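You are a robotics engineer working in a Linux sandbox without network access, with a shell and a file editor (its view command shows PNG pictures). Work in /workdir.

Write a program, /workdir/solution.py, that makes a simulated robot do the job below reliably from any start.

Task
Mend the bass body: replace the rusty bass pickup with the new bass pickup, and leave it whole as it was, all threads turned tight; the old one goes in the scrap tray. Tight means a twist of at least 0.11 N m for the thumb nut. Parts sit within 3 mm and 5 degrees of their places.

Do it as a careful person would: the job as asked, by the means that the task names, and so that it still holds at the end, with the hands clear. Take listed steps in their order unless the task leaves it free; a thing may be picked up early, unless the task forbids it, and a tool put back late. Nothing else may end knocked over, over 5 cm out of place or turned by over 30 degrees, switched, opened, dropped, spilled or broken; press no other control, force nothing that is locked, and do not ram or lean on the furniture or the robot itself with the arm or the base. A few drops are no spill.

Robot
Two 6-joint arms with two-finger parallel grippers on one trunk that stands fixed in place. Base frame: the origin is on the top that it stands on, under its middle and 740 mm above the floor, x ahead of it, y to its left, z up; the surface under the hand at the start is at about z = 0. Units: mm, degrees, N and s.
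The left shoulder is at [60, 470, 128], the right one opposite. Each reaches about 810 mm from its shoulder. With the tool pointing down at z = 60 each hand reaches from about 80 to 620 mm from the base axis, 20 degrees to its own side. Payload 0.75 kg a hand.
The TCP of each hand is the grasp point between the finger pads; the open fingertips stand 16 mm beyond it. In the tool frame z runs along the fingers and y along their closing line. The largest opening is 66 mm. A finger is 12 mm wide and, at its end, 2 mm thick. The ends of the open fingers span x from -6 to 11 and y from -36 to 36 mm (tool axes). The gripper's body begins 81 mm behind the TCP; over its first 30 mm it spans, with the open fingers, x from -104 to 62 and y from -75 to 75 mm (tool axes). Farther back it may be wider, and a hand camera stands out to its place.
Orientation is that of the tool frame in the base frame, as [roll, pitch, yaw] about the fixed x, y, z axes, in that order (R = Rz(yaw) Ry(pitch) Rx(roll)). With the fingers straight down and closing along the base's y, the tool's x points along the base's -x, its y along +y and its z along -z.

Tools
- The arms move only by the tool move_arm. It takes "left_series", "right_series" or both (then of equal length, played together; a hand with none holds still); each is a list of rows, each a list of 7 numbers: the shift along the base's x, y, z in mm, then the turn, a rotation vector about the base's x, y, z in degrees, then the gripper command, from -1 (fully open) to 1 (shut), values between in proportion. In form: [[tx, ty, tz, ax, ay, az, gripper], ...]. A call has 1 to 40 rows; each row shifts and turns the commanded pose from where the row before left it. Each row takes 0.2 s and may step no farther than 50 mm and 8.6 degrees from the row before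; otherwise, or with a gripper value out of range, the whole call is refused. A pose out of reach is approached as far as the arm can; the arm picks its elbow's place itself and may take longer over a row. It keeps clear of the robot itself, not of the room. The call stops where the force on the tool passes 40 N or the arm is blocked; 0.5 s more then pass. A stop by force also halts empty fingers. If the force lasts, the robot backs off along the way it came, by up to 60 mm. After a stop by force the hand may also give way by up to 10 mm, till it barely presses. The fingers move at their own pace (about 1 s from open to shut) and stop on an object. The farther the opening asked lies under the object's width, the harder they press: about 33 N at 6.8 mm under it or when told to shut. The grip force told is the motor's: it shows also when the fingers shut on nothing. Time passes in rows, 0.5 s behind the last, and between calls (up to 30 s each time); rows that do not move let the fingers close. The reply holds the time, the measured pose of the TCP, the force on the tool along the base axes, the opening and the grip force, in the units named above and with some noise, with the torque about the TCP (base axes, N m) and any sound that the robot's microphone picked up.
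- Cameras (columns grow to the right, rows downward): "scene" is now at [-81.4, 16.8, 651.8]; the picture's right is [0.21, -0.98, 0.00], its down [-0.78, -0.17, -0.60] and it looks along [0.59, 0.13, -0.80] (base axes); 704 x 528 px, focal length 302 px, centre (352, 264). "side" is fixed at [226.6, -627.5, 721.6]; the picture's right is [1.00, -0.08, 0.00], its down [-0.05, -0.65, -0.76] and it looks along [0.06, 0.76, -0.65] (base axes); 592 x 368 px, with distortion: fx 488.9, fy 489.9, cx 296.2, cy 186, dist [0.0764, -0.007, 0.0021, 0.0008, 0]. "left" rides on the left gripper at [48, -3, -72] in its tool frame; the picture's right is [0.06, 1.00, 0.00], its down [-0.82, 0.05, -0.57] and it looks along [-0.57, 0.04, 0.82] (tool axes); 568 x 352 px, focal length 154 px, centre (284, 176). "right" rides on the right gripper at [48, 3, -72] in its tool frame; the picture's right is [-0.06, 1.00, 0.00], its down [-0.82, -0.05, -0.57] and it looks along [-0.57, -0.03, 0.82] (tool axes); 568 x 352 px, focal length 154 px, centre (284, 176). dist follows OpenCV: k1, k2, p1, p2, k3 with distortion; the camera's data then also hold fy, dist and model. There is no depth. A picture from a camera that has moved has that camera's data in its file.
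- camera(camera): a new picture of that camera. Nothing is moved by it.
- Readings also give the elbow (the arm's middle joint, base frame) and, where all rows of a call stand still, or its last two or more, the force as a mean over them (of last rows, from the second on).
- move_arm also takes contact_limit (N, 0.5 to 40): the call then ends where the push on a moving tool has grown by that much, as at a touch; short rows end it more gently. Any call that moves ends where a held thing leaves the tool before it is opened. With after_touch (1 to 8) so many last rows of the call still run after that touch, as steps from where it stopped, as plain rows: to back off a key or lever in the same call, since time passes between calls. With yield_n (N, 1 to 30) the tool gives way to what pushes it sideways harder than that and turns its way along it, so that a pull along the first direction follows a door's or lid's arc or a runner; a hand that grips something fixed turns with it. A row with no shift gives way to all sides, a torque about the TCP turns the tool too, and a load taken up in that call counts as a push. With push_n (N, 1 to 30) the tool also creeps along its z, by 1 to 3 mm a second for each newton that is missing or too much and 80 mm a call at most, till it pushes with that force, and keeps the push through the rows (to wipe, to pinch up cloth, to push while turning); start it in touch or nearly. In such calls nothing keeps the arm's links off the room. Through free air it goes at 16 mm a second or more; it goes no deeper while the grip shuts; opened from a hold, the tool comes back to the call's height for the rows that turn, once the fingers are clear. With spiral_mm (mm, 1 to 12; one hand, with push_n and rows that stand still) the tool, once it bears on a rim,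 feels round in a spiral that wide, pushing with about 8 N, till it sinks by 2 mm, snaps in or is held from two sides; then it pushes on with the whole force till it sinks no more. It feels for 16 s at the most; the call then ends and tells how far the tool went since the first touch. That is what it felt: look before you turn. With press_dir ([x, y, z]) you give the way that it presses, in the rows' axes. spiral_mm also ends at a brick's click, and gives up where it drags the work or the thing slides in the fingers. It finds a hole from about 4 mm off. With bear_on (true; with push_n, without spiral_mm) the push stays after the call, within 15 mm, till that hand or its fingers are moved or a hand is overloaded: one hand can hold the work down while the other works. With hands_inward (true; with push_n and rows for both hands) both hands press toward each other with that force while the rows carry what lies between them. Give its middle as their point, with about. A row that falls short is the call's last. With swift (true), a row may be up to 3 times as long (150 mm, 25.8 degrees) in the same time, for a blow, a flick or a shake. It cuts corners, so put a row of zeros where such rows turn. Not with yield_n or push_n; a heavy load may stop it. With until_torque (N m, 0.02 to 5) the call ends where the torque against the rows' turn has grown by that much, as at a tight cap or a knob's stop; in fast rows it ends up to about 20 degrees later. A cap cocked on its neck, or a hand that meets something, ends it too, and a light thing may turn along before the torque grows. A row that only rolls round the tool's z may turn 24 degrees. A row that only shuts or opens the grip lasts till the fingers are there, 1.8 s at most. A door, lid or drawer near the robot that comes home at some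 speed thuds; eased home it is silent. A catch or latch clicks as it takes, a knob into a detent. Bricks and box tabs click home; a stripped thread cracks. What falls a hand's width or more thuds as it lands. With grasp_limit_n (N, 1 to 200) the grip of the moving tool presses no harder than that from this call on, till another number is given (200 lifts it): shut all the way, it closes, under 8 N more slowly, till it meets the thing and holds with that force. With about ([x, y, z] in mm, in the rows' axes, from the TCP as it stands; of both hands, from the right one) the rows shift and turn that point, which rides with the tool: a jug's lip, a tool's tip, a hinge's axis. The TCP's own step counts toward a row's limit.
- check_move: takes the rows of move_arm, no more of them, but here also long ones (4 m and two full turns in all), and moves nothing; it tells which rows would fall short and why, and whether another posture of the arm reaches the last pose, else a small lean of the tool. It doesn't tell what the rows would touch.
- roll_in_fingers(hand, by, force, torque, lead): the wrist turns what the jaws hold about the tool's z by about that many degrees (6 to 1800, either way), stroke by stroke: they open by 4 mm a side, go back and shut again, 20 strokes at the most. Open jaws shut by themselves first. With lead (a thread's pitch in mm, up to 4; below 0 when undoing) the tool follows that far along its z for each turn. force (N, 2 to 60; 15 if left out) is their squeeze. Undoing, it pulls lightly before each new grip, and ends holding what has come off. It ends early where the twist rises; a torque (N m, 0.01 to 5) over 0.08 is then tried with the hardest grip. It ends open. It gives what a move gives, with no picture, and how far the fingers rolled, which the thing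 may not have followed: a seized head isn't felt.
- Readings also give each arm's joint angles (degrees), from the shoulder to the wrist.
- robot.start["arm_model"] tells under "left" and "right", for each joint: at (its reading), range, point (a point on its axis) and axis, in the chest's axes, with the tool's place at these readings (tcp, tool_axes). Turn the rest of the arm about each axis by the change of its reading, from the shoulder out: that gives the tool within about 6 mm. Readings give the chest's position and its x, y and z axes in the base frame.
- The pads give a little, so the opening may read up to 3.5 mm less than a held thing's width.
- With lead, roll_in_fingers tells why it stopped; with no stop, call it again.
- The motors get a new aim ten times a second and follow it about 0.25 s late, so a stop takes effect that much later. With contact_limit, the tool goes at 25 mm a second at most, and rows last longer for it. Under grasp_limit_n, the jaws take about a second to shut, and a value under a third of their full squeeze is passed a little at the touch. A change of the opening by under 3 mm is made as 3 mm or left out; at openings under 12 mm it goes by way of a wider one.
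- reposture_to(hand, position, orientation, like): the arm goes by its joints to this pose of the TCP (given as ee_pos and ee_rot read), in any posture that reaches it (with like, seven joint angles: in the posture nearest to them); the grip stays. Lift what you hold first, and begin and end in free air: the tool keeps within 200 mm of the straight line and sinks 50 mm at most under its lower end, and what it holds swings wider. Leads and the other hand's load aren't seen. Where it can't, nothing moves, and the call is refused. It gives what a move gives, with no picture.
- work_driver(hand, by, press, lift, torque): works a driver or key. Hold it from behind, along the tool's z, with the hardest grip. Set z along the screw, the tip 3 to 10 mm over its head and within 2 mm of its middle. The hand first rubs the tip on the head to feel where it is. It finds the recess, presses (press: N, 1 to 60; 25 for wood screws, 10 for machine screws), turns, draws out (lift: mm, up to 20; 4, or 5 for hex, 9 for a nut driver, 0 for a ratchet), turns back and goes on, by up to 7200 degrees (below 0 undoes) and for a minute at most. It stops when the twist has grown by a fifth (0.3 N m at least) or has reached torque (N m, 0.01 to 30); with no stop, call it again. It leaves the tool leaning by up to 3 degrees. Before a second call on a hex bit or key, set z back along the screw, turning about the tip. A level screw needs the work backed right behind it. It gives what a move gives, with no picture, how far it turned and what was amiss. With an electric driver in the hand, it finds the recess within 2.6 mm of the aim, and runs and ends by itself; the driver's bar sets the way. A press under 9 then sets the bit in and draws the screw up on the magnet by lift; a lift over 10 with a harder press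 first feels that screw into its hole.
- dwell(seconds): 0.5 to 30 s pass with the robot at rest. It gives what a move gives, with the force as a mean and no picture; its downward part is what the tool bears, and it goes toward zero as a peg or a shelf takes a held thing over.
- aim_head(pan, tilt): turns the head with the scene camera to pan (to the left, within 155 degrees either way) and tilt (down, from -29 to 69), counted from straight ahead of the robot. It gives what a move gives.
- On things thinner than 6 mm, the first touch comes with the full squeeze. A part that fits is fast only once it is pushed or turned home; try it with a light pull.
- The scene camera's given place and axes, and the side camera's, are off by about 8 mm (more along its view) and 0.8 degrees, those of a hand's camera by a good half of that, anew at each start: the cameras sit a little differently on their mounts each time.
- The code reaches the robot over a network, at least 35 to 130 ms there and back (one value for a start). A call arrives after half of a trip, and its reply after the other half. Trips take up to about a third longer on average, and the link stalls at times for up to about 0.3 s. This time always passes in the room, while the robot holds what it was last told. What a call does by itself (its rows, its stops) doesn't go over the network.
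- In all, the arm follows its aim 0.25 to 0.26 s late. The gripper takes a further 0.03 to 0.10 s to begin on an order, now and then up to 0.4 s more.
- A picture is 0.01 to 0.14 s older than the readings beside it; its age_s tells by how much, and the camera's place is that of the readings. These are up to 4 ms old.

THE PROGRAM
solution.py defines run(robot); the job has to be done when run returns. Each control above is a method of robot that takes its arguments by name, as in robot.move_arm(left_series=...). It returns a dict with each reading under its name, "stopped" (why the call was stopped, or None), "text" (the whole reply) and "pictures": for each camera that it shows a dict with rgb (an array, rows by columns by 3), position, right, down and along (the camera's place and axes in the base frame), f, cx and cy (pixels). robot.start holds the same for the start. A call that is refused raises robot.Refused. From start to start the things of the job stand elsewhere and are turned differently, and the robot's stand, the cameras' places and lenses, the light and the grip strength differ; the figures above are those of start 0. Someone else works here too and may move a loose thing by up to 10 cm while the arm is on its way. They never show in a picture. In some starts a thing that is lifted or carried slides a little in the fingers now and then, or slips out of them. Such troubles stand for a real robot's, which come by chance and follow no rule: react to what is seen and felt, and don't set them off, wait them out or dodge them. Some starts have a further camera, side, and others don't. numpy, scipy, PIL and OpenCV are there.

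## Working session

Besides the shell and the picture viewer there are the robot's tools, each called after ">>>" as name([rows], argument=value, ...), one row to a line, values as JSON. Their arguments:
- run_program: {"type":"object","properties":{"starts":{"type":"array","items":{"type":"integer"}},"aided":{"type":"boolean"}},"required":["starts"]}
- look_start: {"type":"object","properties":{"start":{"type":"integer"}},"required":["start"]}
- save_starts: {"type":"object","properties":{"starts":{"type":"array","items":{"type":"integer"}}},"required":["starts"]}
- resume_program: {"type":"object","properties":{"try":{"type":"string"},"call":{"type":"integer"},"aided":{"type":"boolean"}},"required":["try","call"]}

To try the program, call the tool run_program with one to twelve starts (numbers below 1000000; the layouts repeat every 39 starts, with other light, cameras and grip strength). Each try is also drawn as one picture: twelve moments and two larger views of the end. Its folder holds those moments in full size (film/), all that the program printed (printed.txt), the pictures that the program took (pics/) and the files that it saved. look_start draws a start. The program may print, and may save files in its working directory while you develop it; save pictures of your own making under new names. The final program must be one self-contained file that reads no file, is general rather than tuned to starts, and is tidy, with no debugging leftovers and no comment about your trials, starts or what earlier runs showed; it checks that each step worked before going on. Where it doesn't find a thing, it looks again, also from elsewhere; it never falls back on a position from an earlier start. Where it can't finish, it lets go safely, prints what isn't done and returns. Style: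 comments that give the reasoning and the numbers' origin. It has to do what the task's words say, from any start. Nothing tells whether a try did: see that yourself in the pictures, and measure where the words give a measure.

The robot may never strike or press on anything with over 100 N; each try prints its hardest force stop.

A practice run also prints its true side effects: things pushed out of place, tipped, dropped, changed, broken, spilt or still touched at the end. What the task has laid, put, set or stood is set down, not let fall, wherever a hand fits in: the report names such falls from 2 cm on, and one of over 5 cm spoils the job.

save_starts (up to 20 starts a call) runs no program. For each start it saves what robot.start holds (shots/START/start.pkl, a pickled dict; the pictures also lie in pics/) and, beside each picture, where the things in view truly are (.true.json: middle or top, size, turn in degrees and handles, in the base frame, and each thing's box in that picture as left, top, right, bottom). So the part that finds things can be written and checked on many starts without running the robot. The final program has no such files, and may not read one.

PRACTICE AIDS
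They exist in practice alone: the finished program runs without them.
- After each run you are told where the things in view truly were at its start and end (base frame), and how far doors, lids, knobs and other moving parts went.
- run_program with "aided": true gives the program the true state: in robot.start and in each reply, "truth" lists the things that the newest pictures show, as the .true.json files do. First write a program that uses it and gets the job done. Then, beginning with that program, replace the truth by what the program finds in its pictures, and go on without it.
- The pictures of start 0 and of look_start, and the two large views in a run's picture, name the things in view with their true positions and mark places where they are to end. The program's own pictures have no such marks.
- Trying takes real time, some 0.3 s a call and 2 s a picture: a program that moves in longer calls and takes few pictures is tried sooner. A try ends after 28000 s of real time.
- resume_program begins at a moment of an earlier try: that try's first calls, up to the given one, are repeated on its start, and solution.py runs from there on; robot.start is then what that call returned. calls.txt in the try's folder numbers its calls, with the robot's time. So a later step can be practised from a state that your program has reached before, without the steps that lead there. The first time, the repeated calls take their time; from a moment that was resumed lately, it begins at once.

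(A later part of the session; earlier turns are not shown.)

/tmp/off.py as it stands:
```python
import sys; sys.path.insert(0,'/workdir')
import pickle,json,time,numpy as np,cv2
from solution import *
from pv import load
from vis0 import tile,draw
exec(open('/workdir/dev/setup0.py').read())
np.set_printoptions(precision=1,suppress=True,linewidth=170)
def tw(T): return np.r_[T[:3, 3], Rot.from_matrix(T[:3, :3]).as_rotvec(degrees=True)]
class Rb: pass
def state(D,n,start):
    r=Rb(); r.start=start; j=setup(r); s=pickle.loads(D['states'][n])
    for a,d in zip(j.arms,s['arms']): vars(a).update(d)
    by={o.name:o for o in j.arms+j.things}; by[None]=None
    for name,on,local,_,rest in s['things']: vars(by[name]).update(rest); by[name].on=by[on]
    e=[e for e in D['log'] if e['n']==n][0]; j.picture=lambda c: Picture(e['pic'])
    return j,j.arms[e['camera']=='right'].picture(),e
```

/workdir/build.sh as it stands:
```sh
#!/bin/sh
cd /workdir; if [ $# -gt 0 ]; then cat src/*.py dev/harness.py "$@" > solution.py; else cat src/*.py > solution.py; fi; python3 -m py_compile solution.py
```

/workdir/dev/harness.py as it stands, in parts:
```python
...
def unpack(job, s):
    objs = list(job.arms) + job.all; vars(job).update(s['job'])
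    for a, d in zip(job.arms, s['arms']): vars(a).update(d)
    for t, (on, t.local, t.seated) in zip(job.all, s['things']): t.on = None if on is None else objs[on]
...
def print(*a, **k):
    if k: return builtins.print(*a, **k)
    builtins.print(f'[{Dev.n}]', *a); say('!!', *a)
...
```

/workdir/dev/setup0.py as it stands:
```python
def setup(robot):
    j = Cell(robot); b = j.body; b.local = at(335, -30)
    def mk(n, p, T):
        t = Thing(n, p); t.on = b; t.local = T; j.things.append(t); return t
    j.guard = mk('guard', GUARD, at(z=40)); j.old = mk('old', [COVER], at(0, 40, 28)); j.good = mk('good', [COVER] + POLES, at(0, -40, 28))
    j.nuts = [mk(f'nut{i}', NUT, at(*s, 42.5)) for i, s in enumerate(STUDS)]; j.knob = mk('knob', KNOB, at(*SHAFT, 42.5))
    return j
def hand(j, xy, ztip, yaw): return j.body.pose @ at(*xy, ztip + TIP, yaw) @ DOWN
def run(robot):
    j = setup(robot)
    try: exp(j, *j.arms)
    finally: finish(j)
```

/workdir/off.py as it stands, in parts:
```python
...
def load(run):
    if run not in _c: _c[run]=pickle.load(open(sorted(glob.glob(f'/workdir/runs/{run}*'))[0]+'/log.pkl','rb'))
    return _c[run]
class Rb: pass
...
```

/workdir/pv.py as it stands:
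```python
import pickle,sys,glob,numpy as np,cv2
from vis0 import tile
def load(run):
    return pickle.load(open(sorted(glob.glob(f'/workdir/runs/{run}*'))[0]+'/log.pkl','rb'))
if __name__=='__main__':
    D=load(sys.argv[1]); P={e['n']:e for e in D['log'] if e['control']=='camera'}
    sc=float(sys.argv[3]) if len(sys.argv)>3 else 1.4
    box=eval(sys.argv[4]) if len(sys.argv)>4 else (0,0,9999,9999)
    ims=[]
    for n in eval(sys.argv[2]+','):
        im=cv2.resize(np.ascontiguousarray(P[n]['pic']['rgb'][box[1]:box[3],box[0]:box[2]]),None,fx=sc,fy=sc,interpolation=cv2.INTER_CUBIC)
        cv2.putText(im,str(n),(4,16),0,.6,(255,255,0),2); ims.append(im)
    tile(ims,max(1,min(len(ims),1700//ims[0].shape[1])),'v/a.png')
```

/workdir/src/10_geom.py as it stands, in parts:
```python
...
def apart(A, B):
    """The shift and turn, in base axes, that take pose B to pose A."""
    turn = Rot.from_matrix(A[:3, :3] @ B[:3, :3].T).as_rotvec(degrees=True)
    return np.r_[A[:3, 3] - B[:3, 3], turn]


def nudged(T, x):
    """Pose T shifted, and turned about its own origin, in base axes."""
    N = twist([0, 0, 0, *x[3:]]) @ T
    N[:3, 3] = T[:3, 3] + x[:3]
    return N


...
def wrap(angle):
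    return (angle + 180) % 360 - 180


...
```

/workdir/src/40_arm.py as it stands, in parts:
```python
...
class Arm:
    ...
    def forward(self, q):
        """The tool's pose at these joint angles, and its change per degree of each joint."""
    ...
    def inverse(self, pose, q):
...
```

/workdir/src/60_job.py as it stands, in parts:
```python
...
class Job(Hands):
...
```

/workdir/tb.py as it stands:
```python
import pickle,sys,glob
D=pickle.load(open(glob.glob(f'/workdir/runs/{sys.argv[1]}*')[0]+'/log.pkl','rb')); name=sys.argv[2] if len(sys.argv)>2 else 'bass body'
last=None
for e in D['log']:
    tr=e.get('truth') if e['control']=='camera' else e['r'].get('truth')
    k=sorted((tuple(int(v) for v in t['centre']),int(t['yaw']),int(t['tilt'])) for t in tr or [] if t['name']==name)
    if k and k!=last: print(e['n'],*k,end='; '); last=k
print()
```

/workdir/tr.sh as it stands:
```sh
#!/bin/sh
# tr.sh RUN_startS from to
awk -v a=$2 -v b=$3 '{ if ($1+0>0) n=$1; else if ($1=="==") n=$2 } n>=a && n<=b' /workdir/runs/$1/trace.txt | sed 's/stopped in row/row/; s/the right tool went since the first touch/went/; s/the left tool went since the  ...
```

```bash
cd /workdir && ./build.sh dev/none.py && cat > /tmp/reg.py <<'E'
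from off import *
np.set_printoptions(precision=2,suppress=True,linewidth=200)
for run in ['027_start1','027_start3']:
    D=load(run); r=Rb(); r.start=D['start']; j=Job(r)
    for ai,name in enumerate(('left','right')):
        rows=[]
        for e in D['log']:
            if e['control']!='move_arm' or name+'_series' not in e['a'] or e['n'] not in D['states']: continue
            unpack(j,pickle.loads(D['states'][e['n']])); a=j.arms[ai]
            qa=a.inverse(a.aim,a.q); T,J=a.forward(a.q)
            W=np.r_[e['r'][name+'_ft_force'],e['r'][name+'_wrist_torque']]
            tau=-(np.degrees(J[:3]).T@W[:3]/1000+J[3:].T@W[3:])
            rows.append(np.r_[e['n'],wrap(qa-a.q),tau,'commanded' in e['r']['text']])
        R=np.array(rows); print(run,name,len(R),'resets at',R[R[:,-1]>0,0])
        first=R[R[:,-1]>0,0]; first=first[0] if len(first) else 1e9
        for lab,S_ in (('before',R[R[:,0]<first]),('after',R[(R[:,0]>first)&(R[:,-1]==0)])):
            if len(S_)<10: continue
            out=[]
            for k in range(6):
                A=np.c_[S_[:,7+k],np.ones(len(S_))]; c=np.linalg.lstsq(A,S_[:,1+k],rcond=None)[0]
                out.append(f'{c[0]:.2f},{c[1]:+.2f} sd{S_[:,1+k].std():.2f}>{(S_[:,1+k]-A@c).std():.2f}')
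            print('  ',lab,len(S_),' | '.join(out))
E
cp /tmp/reg.py ./reg_tmp.py; python3 reg_tmp.py; rm reg_tmp.py
```

```text
[0] 027_start1 left 269 resets at [520.]
!! 027_start1 left 269 resets at [520.]
[0]    before 228 0.11,+0.15 sd0.20>0.20 | 0.25,-0.63 sd0.83>0.62 | 0.15,-0.17 sd0.58>0.53 | 0.15,+0.16 sd0.25>0.25 | -0.03,-0.75 sd0.48>0.48 | 1.56,+0.20 sd0.27>0.27
!!    before 228 0.11,+0.15 sd0.20>0.20 | 0.25,-0.63 sd0.83>0.62 | 0.15,-0.17 sd0.58>0.53 | 0.15,+0.16 sd0.25>0.25 | -0.03,-0.75 sd0.48>0.48 | 1.56,+0.20 sd0.27>0.27
[0]    after 40 0.12,-0.11 sd0.27>0.26 | 0.22,-1.27 sd1.10>0.66 | 0.26,+1.96 sd1.25>1.00 | -0.12,+0.23 sd0.29>0.29 | -0.24,-2.92 sd1.40>1.39 | 5.24,-1.50 sd0.46>0.28
!!    after 40 0.12,-0.11 sd0.27>0.26 | 0.22,-1.27 sd1.10>0.66 | 0.26,+1.96 sd1.25>1.00 | -0.12,+0.23 sd0.29>0.29 | -0.24,-2.92 sd1.40>1.39 | 5.24,-1.50 sd0.46>0.28
[0] 027_start1 right 201 resets at [337. 410.]
!! 027_start1 right 201 resets at [337. 410.]
[0]    before 130 0.13,-0.07 sd0.23>0.23 | 0.29,-0.00 sd0.83>0.60 | 0.17,+0.19 sd0.46>0.36 | 0.15,+0.17 sd0.38>0.38 | -0.04,-1.51 sd0.40>0.40 | 3.29,+0.08 sd0.39>0.38
!!    before 130 0.13,-0.07 sd0.23>0.23 | 0.29,-0.00 sd0.83>0.60 | 0.17,+0.19 sd0.46>0.36 | 0.15,+0.17 sd0.38>0.38 | -0.04,-1.51 sd0.40>0.40 | 3.29,+0.08 sd0.39>0.38
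[0]    after 69 0.07,+0.13 sd0.19>0.19 | 0.24,-0.37 sd0.62>0.48 | 0.20,+0.12 sd0.34>0.23 | 0.05,-0.23 sd0.37>0.37 | 0.01,-0.05 sd0.26>0.26 | 9.30,+0.06 sd0.76>0.52
!!    after 69 0.07,+0.13 sd0.19>0.19 | 0.24,-0.37 sd0.62>0.48 | 0.20,+0.12 sd0.34>0.23 | 0.05,-0.23 sd0.37>0.37 | 0.01,-0.05 sd0.26>0.26 | 9.30,+0.06 sd0.76>0.52
[0] 027_start3 left 270 resets at [520.]
!! 027_start3 left 270 resets at [520.]
[0]    before 226 0.06,-0.23 sd0.16>0.16 | 0.22,-0.75 sd0.82>0.65 | 0.09,-0.01 sd0.53>0.51 | -0.05,+0.00 sd0.32>0.32 | 0.04,-0.98 sd0.51>0.51 | 1.14,-0.36 sd0.28>0.28
!!    before 226 0.06,-0.23 sd0.16>0.16 | 0.22,-0.75 sd0.82>0.65 | 0.09,-0.01 sd0.53>0.51 | -0.05,+0.00 sd0.32>0.32 | 0.04,-0.98 sd0.51>0.51 | 1.14,-0.36 sd0.28>0.28
[0]    after 43 0.02,-0.01 sd0.15>0.15 | 0.20,-1.36 sd1.18>0.79 | 0.34,+2.19 sd1.42>0.99 | 0.47,+0.24 sd0.31>0.30 | -0.99,-2.94 sd1.47>1.39 | 6.00,-0.97 sd0.52>0.28
!!    after 43 0.02,-0.01 sd0.15>0.15 | 0.20,-1.36 sd1.18>0.79 | 0.34,+2.19 sd1.42>0.99 | 0.47,+0.24 sd0.31>0.30 | -0.99,-2.94 sd1.47>1.39 | 6.00,-0.97 sd0.52>0.28
[0] 027_start3 right 202 resets at [415.]
!! 027_start3 right 202 resets at [415.]
[0]    before 192 0.03,+0.11 sd0.18>0.18 | 0.25,-0.03 sd0.75>0.55 | 0.16,+0.31 sd0.41>0.32 | 0.16,+0.22 sd0.31>0.31 | 0.00,-1.58 sd0.32>0.32 | 2.00,+0.12 sd0.35>0.35
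!!    before 192 0.03,+0.11 sd0.18>0.18 | 0.25,-0.03 sd0.75>0.55 | 0.16,+0.31 sd0.41>0.32 | 0.16,+0.22 sd0.31>0.31 | 0.00,-1.58 sd0.32>0.32 | 2.00,+0.12 sd0.35>0.35
```

```bash
cd /workdir && cat > reg_tmp.py <<'E'
from off import *
import builtins
np.set_printoptions(precision=1,suppress=True,linewidth=200)
run='027_start3'
D=load(run); r=Rb(); r.start=D['start']; j=Job(r); ai,name=0,'left'
for e in D['log']:
    if e['control']!='move_arm' or name+'_series' not in e['a'] or e['n'] not in D['states'] or not 515<e['n']<550: continue
    unpack(j,pickle.loads(D['states'][e['n']])); a=j.arms[ai]
    builtins.print(e['n'],wrap(a.inverse(a.aim,a.q)-a.q),apart(a.aim,a.read),a.sag,a.force.round())
E
python3 reg_tmp.py; rm reg_tmp.py; ./tr.sh 027_start3 517 535 150
```

```text
516 [ 0.  -0.6  0.7 -0.4 -1.4 -0.2] [ 2.6 -1.4  1.7 -0.8 -1.2 -0.4] [-0.2 -1.2  0.2 -0.3 -1.2 -0.3] [-1.  0.  0.]
518 [-0.1 -0.6  0.7 -0.1 -1.4 -0.5] [ 2.6 -1.3  1.9 -1.  -0.9 -0.5] [-0.2 -1.2  0.2 -0.3 -1.2 -0.3] [-1.  1.  5.]
519 [-0.2 -0.3  0.4 -0.3 -0.9 -0.3] [ 3.4  0.3  0.7 -0.4 -0.7 -0.2] [-0.2 -1.2  0.2 -0.3 -1.2 -0.3] [ 4. -4.  9.]
520 [ 0.  0. -0. -0.  0.  0.] [0. 0. 0. 0. 0. 0.] [0. 0. 0. 0. 0. 0.] [-0.  1.  4.]
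521 [ 0.1  0.  -0.1 -0.3  0.1 -1.9] [-0.1 -0.1  0.   0.3 -0.2 -2.1] [0. 0. 0. 0. 0. 0.] [ 1. -2.  2.]
522 [ 0.1 -0.   0.1 -0.3 -0.1 -2.1] [-0.1  0.   0.   0.2 -0.2 -2.3] [0. 0. 0. 0. 0. 0.] [-1.  1. -3.]
523 [ 0.1 -0.   0.  -0.3 -0.  -2.3] [-0.2  0.   0.   0.2 -0.2 -2.5] [0. 0. 0. 0. 0. 0.] [-2.  1. -3.]
524 [ 0.1 -0.   0.  -0.3  0.  -2.8] [-0.2  0.1  0.   0.3 -0.2 -3. ] [0. 0. 0. 0. 0. 0.] [-2.  2. -3.]
525 [ 0.2 -0.1  0.2 -0.5 -0.1 -2.7] [-0.3  0.1 -0.1  0.3 -0.4 -3. ] [0. 0. 0. 0. 0. 0.] [-1.  1. -2.]
526 [ 0.2 -0.1  0.2 -0.4 -0.3 -0.9] [-0.3 -0.5 -0.2  0.1 -0.4 -1.2] [0. 0. 0. 0. 0. 0.] [-3.  3. -2.]
527 [-0.  -1.3  0.  -0.2 -0.2 -0.5] [ 1.8 -0.8 12.3 -1.1 -1.1 -0.5] [-0.  -0.6  0.3 -0.2 -0.3 -0.5] [ 0.  1. -3.]
528 [ 0.1 -1.7  0.5 -0.3 -0.5 -0.6] [ 0.7 -0.2 13.8 -1.1 -1.3 -0.7] [ 0.  -0.8  0.6 -0.3 -0.4 -0.5] [ 1. -0. -3.]
529 [-0.2 -2.6  3.7  0.5 -4.4 -0.9] [-1.5  1.9  0.9 -3.1 -1.3 -0.7] [-0.2 -1.4  2.   0.1 -2.4 -0.8] [ 2. -4.  0.]
531 [ 0.  -2.1  3.2  0.4 -4.3 -1.1] [-1.9 -0.2  0.1 -3.  -1.3 -1. ] [-0.1 -1.4  2.4  0.3 -3.3 -1. ] [ 2. -5. -0.]
533 [-0.  -0.5  2.8  0.5 -4.  -1.3] [-2.1  1.2 -9.2 -1.7 -0.5 -1.1] [-0.2 -1.3  2.5  0.3 -3.6 -1.1] [-0. -1.  2.]
535 [-0.2 -1.4  2.9  0.6 -4.2 -1.4] [-0.7  0.9 -3.8 -2.5 -0.8 -0.9] [-0.1 -1.3  2.6  0.4 -3.9 -1.2] [ 1. -2.  0.]
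536 [ 0.  -1.3  2.8  0.6 -4.  -1.2] [-2.1 -0.3 -3.3 -2.5 -0.8 -1. ] [-0.1 -1.3  2.5  0.5 -3.9 -1.1] [ 1. -2.  0.]
537 [-0.  -1.3  2.7  0.6 -3.7 -1.3] [-2.1  0.1 -3.1 -2.3 -0.7 -1.1] [-0.1 -1.3  2.5  0.5 -3.9 -1.1] [ 2. -4.  3.]
539 [-0.1 -2.4  2.4  0.5 -3.9 -1.3] [ 0.2 -2.5  6.6 -3.6 -1.6 -1. ] [-0.2 -1.5  2.6  0.5 -3.9 -1.2] [ 0. -0. -3.]
540 [ 0.1 -1.2  2.5  0.5 -3.6 -1. ] [-1.7 -1.6 -2.8 -2.3 -0.5 -1. ] [-0.1 -1.7  2.7  0.4 -3.8 -1.1] [-1.  4. -1.]
541 [ 0.2 -2.7  3.8  0.4 -4.6 -1. ] [-3.   0.2  3.2 -3.3 -1.  -1. ] [-0.1 -1.8  3.1  0.4 -4.  -1.1] [ 1. -4. -1.]
543 [ 0.1 -1.8  3.3  0.1 -4.  -1. ] [-1.7  1.1 -1.5 -2.3 -0.9 -1.1] [-0.1 -1.8  3.1  0.2 -4.  -1.1] [-1.  1. -0.]
544 [ 0.  -1.8  2.8  0.3 -4.  -1.1] [-0.6 -1.3  0.7 -2.8 -1.  -1.1] [-0.1 -1.8  3.1  0.3 -4.  -1.2] [-2.  2. -1.]
545 [ 0.1 -0.9  2.9  0.2 -4.  -0.7] [-1.5  0.2 -7.1 -1.9 -0.6 -0.7] [-0.1 -1.8  3.1  0.3 -4.  -1.2] [-2.  5.  3.]
546 [-0.1 -1.1  3.6  0.3 -4.  -1.2] [-1.6  3.6 -8.3 -1.5 -0.3 -1. ] [-0.1 -1.8  3.1  0.3 -4.  -1.2] [ 0. -2.  3.]
547 [-0.1 -0.8  3.3  0.3 -3.5 -1.1] [-2.2  4.3 -9.5 -1.  -0.1 -1. ] [-0.1 -1.8  3.1  0.3 -4.  -1.2] [ 2. -3.  3.]
548 [-0.1 -0.7  3.8  0.3 -3.8 -1.2] [ -2.8   6.  -13.1  -0.7   0.   -1. ] [-0.1 -1.8  3.1  0.3 -4.  -1.2] [ 2. -2. 12.]
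549 [-0.1 -0.   4.   0.2 -3.9 -1.1] [ -3.5   7.4 -19.2  -0.    0.3  -1. ] [-0.1 -1.8  3.1  0.3 -4.  -1.2] [-0.  0. 17.]
517   look [-0.3 0.1 -0.2 -0.2 -0.1 0.0] 290/313 
518 L take.jaws [68.5 81.2 48.1|-0.2 0.0 110.1] F[-1 1 5] M-0.03 g17.1 
519 L screw_down.bear *[68.7 80.8 43.3|-0.2 0.2 109.9] F[4 -4 9] M-0.05 g16.7 
520 L screw_down.roll *[69.8 82.2 42.3|-1.0 0.9 -157.3] F[-0 1 4] M-0.14 g16.7 row 25: the torque grew by the amount asked!
521 L tighten.roll *[69.8 82.2 42.3|-0.8 1.2 -159.2] F[1 -2 2] M0.14 g16.7 
522 L tighten.roll *[69.8 82.1 42.3|-0.7 1.1 -163.0] F[-1 1 -3] M0.18 g16.7 
523 L tighten.roll *[69.9 82.1 42.3|-0.7 1.2 -166.8] F[-2 1 -3] M0.21 g16.7 
524 L tighten.roll *[69.9 82.0 42.3|-0.7 1.2 -170.3] F[-2 2 -3] M0.24 g16.7 
525 L tighten.roll *[70.0 82.0 42.4|-0.5 1.3 -174.3] F[-1 1 -2] M0.32 g16.7 
526 L let_go.jaws [70.0 82.7 47.3|-0.5 0.8 -175.9] F[-3 3 -2] M0.02 g32.7 
527 L rise.go [69.0 82.5 60.1|0.0 0.5 -175.5] F[0 1 -3] M-0.02 g32.7 
!! thumb nut tightened with 0.28 N m
== 527 (11, 'put the volume knob back')
528 L rise.go [69.8 82.2 81.5|0.2 0.4 -175.2] F[1 -0 -3] M-0.04 g35.7 
529 L travel.go [-45.7 138.3 101.1|0.4 -2.2 -1.3] F[2 -4 0] M0.02 g35.7 
530   look [1.2 1.5 0.2 0.4 0.2 -0.2] 374/400 
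530   cand volume knob [272 106 40 0] [406 162 0 0] [209 -27 0 0] [242 91 40 0]
530   refit volume knob [1.2 0.7 0.2 0.0 0.0 0.0] 44/60 
530   refit volume knob [0.0 0.0 0.0 0.0 0.0 0.0] 0/8 FAILED
530   refit volume knob [0.0 0.0 0.0 0.0 0.0 0.0] 0/19 FAILED
531 L visit.go [-59.7 141.3 72.8|0.3 -1.0 0.4] F[2 -5 -0] M-0.01 g35.7 
532   look [-0.6 0.2 0.5 0.1 0.0 0.0] 262/293 
532   refit volume knob [-0.5 -0.3 0.4 0.0 0.0 0.0] 46/60 
533 L visit.go [-60.9 140.1 48.4|0.0 -0.4 0.1] F[-0 -1 2] M0.02 g35.7 
534   look [-0.4 0.1 -0.2 0.0 -0.1 0.1] 209/233 
534   refit volume knob [-0.5 -0.1 0.3 0.0 0.0 0.0] 54/60 
535 L take.settle [-60.2 140.1 46.5|-0.2 0.0 0.2] F[1 -2 0] M0.0 g35.7 
```

```bash
cd /workdir && cat > reg_tmp.py <<'E'
from off import *
import builtins
np.set_printoptions(precision=1,suppress=True,linewidth=200)
for run in ['027_start1','027_start3','027_start2','027_start5']:
  D=load(run); r=Rb(); r.start=D['start']; j=Job(r)
  for ai,name in enumerate(('left','right')):
    aim=None; seg=[]; segs=[]; sag0=None
    for e in D['log']:
        if e['control']!='move_arm' or name+'_series' not in e['a'] or e['n'] not in D['states']: continue
        unpack(j,pickle.loads(D['states'][e['n']-1])); a=j.arms[ai]; 
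        if aim is None: aim=a.aim
        if not segs: sag0=a.sag
        unpack(j,pickle.loads(D['states'][e['n']]))
        for row in e['a'][name+'_series']: aim=nudged(aim,np.array(row[:6]))
        if 'commanded' in e['r']['text'] or 'push_n' in e['a']:
            segs.append((e['n'],seg)); seg=[]; aim=a.forward(a.q+sag0)[0]; continue
        if abs(a.force[2])<5: seg.append(np.r_[wrap(a.inverse(aim,a.q)-a.q),wrap(a.inverse(a.aim,a.q)-a.q)])
    segs.append((999,seg))
    for n,s in segs:
        if len(s)>8: s=np.array(s); builtins.print(run,name,'to',n,len(s),'H1',s[:,:6].mean(0),s[:,:6].std(0),'| old',s[:,6:].mean(0),s[:,6:].std(0))
E
python3 reg_tmp.py; rm reg_tmp.py
```

```text
027_start1 left to 520 192 H1 [ 0.2 -0.6 -0.2  0.2 -0.7  0.2] [0.2 0.7 0.6 0.3 0.5 0.3] | old [ 0.2 -0.6 -0.2  0.2 -0.7  0.2] [0.2 0.7 0.6 0.3 0.5 0.3]
027_start1 left to 999 30 H1 [ 0.4 -0.1 -1.  -0.2 -0.2 -1.2] [0.2 0.7 0.5 0.4 0.4 0.7] | old [-0.1 -1.2  2.   0.2 -2.8 -1.7] [0.3 0.8 1.2 0.3 1.6 0.5]
027_start1 right to 337 106 H1 [-0.1 -0.1  0.2  0.1 -1.5  0.1] [0.2 0.7 0.5 0.4 0.4 0.4] | old [-0.1 -0.1  0.2  0.1 -1.5  0.1] [0.2 0.7 0.5 0.4 0.4 0.4]
027_start1 right to 410 47 H1 [-0.1 -0.3  0.2  0.3 -1.3 -0.3] [0.2 0.6 0.4 0.2 0.3 0.2] | old [ 0.1 -0.4  0.1 -0.2  0.  -0.2] [0.1 0.6 0.2 0.3 0.2 0.4]
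027_start1 right to 999 9 H1 [-0.  -0.2  0.3  0.1 -1.6  1.9] [0.1 0.6 0.3 0.2 0.1 0.9] | old [ 0.  -0.3  0.2 -0.  -0.3  1.7] [0.3 0.5 0.5 0.5 0.3 0.7]
027_start3 left to 520 193 H1 [-0.2 -0.8 -0.   0.  -0.9 -0.4] [0.2 0.7 0.6 0.3 0.5 0.3] | old [-0.2 -0.8 -0.   0.  -0.9 -0.4] [0.2 0.7 0.6 0.3 0.5 0.3]
027_start3 left to 999 31 H1 [-0.4 -0.6 -1.   0.2  0.6 -1.8] [0.1 0.8 0.8 0.2 1.2 0.6] | old [-0.  -1.4  2.2  0.2 -2.9 -1.2] [0.2 0.9 1.3 0.4 1.7 0.6]
027_start3 right to 415 154 H1 [ 0.1 -0.1  0.3  0.2 -1.6  0.1] [0.2 0.6 0.4 0.3 0.3 0.3] | old [ 0.1 -0.1  0.3  0.2 -1.6  0.1] [0.2 0.6 0.4 0.3 0.3 0.3]
027_start3 right to 999 9 H1 [ 0.1 -0.6  0.6  0.2 -1.8  2. ] [0.2 0.5 0.3 0.2 0.2 1.2] | old [ 0.1 -0.5  0.3 -0.1 -0.3  1.9] [0.2 0.5 0.6 0.5 0.4 1. ]
027_start2 left to 289 111 H1 [-0.1 -1.4  1.4  0.1 -1.6  0.1] [0.2 0.9 0.7 0.2 0.5 0.2] | old [-0.1 -1.4  1.4  0.1 -1.6  0.1] [0.2 0.9 0.7 0.2 0.5 0.2]
027_start2 left to 315 18 H1 [-0.1 -2.1  0.9 -0.1 -1.1  0.1] [0.1 0.6 0.5 0.1 0.3 0.2] | old [ 0.  -0.1  1.  -0.2 -1.6  0.2] [0.1 0.7 0.6 0.1 0.4 0.2]
027_start2 left to 465 16 H1 [-0.2 -2.6  1.9  0.2 -1.2 -0.1] [0.2 0.6 0.8 0.3 0.6 0.3] | old [-0.2 -1.5  1.9  0.5 -1.3 -0.4] [0.3 1.  1.8 0.8 1.6 0.4]
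027_start2 left to 551 67 H1 [-0.1 -1.9  1.1  0.  -1.1 -0. ] [0.1 0.6 0.4 0.2 0.2 0.2] | old [-0.1 -0.3 -0.1  0.2 -0.1 -0.1] [0.1 0.6 0.4 0.3 0.3 0.3]
027_start2 left to 578 19 H1 [-0.1 -1.4  0.7  0.1 -0.7 -1.6] [0.1 0.7 0.8 0.2 0.5 0.8] | old [-0.  -0.9  1.6  0.1 -2.4 -1.7] [0.2 0.7 1.3 0.5 2.  0.7]
027_start2 right to 336 83 H1 [-0.   0.5 -0.5  0.1 -1.3  0.1] [0.2 0.7 0.7 0.4 0.7 0.4] | old [-0.   0.5 -0.5  0.1 -1.3  0.1] [0.2 0.7 0.7 0.4 0.7 0.4]
027_start2 right to 360 14 H1 [-0.2  0.6 -1.   0.  -0.8  0.3] [0.2 0.6 0.6 0.3 0.6 0.4] | old [-0.2 -0.6  1.1  0.5 -1.8 -0.3] [0.5 0.5 0.6 1.1 0.9 1. ]
027_start2 right to 436 47 H1 [-0.   0.4 -1.4 -0.3 -0.6  0.1] [0.2 0.6 0.2 0.3 0.2 0.3] | old [ 0.2  0.6  0.9 -0.2 -1.7  0.4] [0.1 0.6 0.2 0.3 0.2 0.3]
027_start2 right to 999 9 H1 [ 0.   0.6 -1.4 -0.3 -0.5  2.7] [0.2 0.5 0.5 0.2 0.3 0.8] | old [-0.  -0.3  0.1  0.1 -0.1  2. ] [0.3 0.5 0.4 0.6 0.2 0.7]
027_start5 left to 294 114 H1 [-0.1 -0.9  0.   0.1 -0.8  0.1] [0.2 0.8 0.7 0.2 0.5 0.2] | old [-0.1 -0.9  0.   0.1 -0.8  0.1] [0.2 0.8 0.7 0.2 0.5 0.2]
027_start5 left to 541 74 H1 [ 0.  -0.1 -1.4 -0.2  0.  -0.2] [0.2 0.7 0.7 0.3 0.5 0.3] | old [-0.2 -1.5  2.9  0.8 -3.  -0.4] [0.2 0.8 1.2 0.5 1.2 0.3]
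027_start5 left to 999 30 H1 [-0.6 -0.6 -0.8  0.2 -0.  -2.2] [0.3 0.6 0.4 0.3 0.2 0.5] | old [-0.3 -1.4  2.2  0.3 -2.9 -1.8] [0.4 1.  1.3 0.6 1.8 0.5]
027_start5 right to 342 108 H1 [ 0.   0.6 -0.1  0.1 -1.7  0.2] [0.3 0.7 0.8 0.5 0.9 0.5] | old [ 0.   0.6 -0.1  0.1 -1.7  0.2] [0.3 0.7 0.8 0.5 0.9 0.5]
027_start5 right to 433 62 H1 [ 0.2 -0.1  1.3 -0.8 -3.5  1.2] [0.3 0.6 0.2 0.6 0.3 0.5] | old [-0.   0.5  0.9 -0.1 -1.7  0.2] [0.2 0.6 0.2 0.2 0.2 0.3]
027_start5 right to 999 9 H1 [ 0.2 -0.1  1.4 -0.9 -3.2  3.3] [0.4 0.6 0.6 0.8 0.2 1.5] | old [ 0.  -0.4  0.2  0.  -0.2  2.2] [0.3 0.5 0.4 0.4 0.2 1. ]
```

```bash
cd /workdir && for s in 1 2 3 4 5 7 11 25; do echo -n "$s: "; grep -E "L pull_knob.bear" runs/027_start$s/trace.txt | sed -E 's/.* ([0-9.]+)\|.*F\[\S+ \S+ (\S+)\].* g[0-9.]+ ?(.*)/z\1 F\2 \3;/' | tr '\n' ' '; echo; done; grep -h "refit thumb nut" runs/027_start4/trace.txt | tail -12 | cut -c1-90; for s in 1 2 3 5; do python3 tb.py 027_start$s "volume knob" | cut -c1-400; done
```

```text
1: z42.5 F-14 ; z46.1 F-5 heard: pop; z50.8 F-6 ; 
2: z44.8 F-4 heard: pop; z46.5 F-6 ; z50.9 F-7 ; 
3: z42.6 F-14 ; z48.0 F-6 heard: pop; 
4: z45.5 F-5 heard: pop; z48.7 F-6 ; 
5: z42.4 F-15 ; z47.6 F-6 heard: pop; 
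7: z45.6 F-5 heard: pop; z48.0 F-4 ; 
11: z45.1 F-4 heard: pop; z47.7 F-6 ; 
25: z42.6 F-13 ; z45.6 F-5 heard: pop; z50.6 F-7 ; 
351   refit thumb nut [-0.4 -0.7 -0.1 0.0 0.0 0.0] 37/40 
351   refit thumb nut [0.0 0.0 0.0 0.0 0.0 0.0] 5/40 FAILED
353   refit thumb nut [-0.6 -0.1 0.0 0.0 0.0 0.0] 22/40 
355   refit thumb nut [0.0 0.0 0.0 0.0 0.0 0.0] 11/40 FAILED
360   refit thumb nut [0.0 0.0 0.0 0.0 0.0 0.0] 18/40 FAILED
360   refit thumb nut [0.9 -0.8 -0.1 0.0 0.0 0.0] 38/40 
360   refit thumb nut [0.0 0.0 0.0 0.0 0.0 0.0] 10/40 FAILED
362   refit thumb nut [-0.4 -0.1 0.0 0.0 0.0 0.0] 25/40 
364   refit thumb nut [0.0 0.0 0.0 0.0 0.0 0.0] 11/40 FAILED
369   refit thumb nut [0.0 0.0 0.0 0.0 0.0 0.0] 19/40 FAILED
369   refit thumb nut [-0.4 -0.8 -0.1 0.0 0.0 0.0] 34/40 
371   refit thumb nut [0.0 0.0 0.0 0.0 0.0 0.0] 18/40 FAILED
1 ((253, 43, 53), -90, 0); 22 ((253, 43, 56), -91, 0); 23 ((253, 43, 58), -91, 0); 24 ((254, 43, 73), -91, 0); 25 ((254, 42, 74), -91, 0); 26 ((254, 42, 75), -91, 0); 27 ((274, 105, 77), -90, 0); 28 ((275, 106, 59), -90, 1); 30 ((277, 108, 55), -90, 1); 31 ((277, 109, 50), -91, 1); 32 ((277, 109, 50), -91, 0); 58 ((278, 108, 51), -91, 1); 59 ((276, 108, 53), -91, 3); 60 ((276, 108, 53), -91, 2); 6
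1 ((253, 93, 53), -90, 0); 21 ((253, 93, 56), -90, 0); 22 ((253, 93, 61), -90, 0); 23 ((254, 92, 74), -91, 0); 24 ((254, 92, 75), -91, 0); 25 ((254, 91, 76), -91, 0); 26 ((275, 158, 76), -90, 0); 27 ((275, 158, 57), -90, 0); 29 ((277, 156, 55), -90, 1); 30 ((276, 157, 50), -90, 0); 31 ((276, 157, 50), -91, 0); 42 ((275, 157, 50), -90, 0); 67 ((274, 157, 50), -90, 0); 79 ((274, 158, 50), -90, 0); 1
1 ((253, 43, 53), -90, 0); 22 ((253, 43, 59), -90, 0); 23 ((254, 43, 73), -90, 0); 24 ((254, 42, 74), -90, 0); 25 ((254, 42, 75), -90, 0); 26 ((275, 109, 76), -90, 0); 27 ((276, 109, 59), -90, 0); 29 ((276, 108, 55), -90, 1); 30 ((275, 109, 50), -90, 1); 31 ((275, 109, 50), -90, 0); 64 ((274, 109, 50), -90, 0); 77 ((273, 109, 50), -90, 0); 78 ((272, 109, 50), -89, 0); 103 ((271, 110, 50), -89, 0);
1 ((253, 43, 53), -90, 0); 23 ((253, 43, 58), -90, 0); 24 ((253, 42, 73), -90, 0); 25 ((253, 42, 74), -90, 0); 26 ((254, 41, 75), -90, 0); 27 ((276, 109, 77), -90, 0); 28 ((277, 108, 59), -90, 0); 30 ((275, 107, 55), -90, 1); 31 ((273, 107, 50), -90, 0); 60 ((275, 107, 50), -90, 0); 62 ((275, 107, 50), -91, 0); 73 ((276, 107, 50), -91, 0); 84 ((275, 107, 50), -90, 0); 124 ((274, 107, 50), -90, 0);
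```

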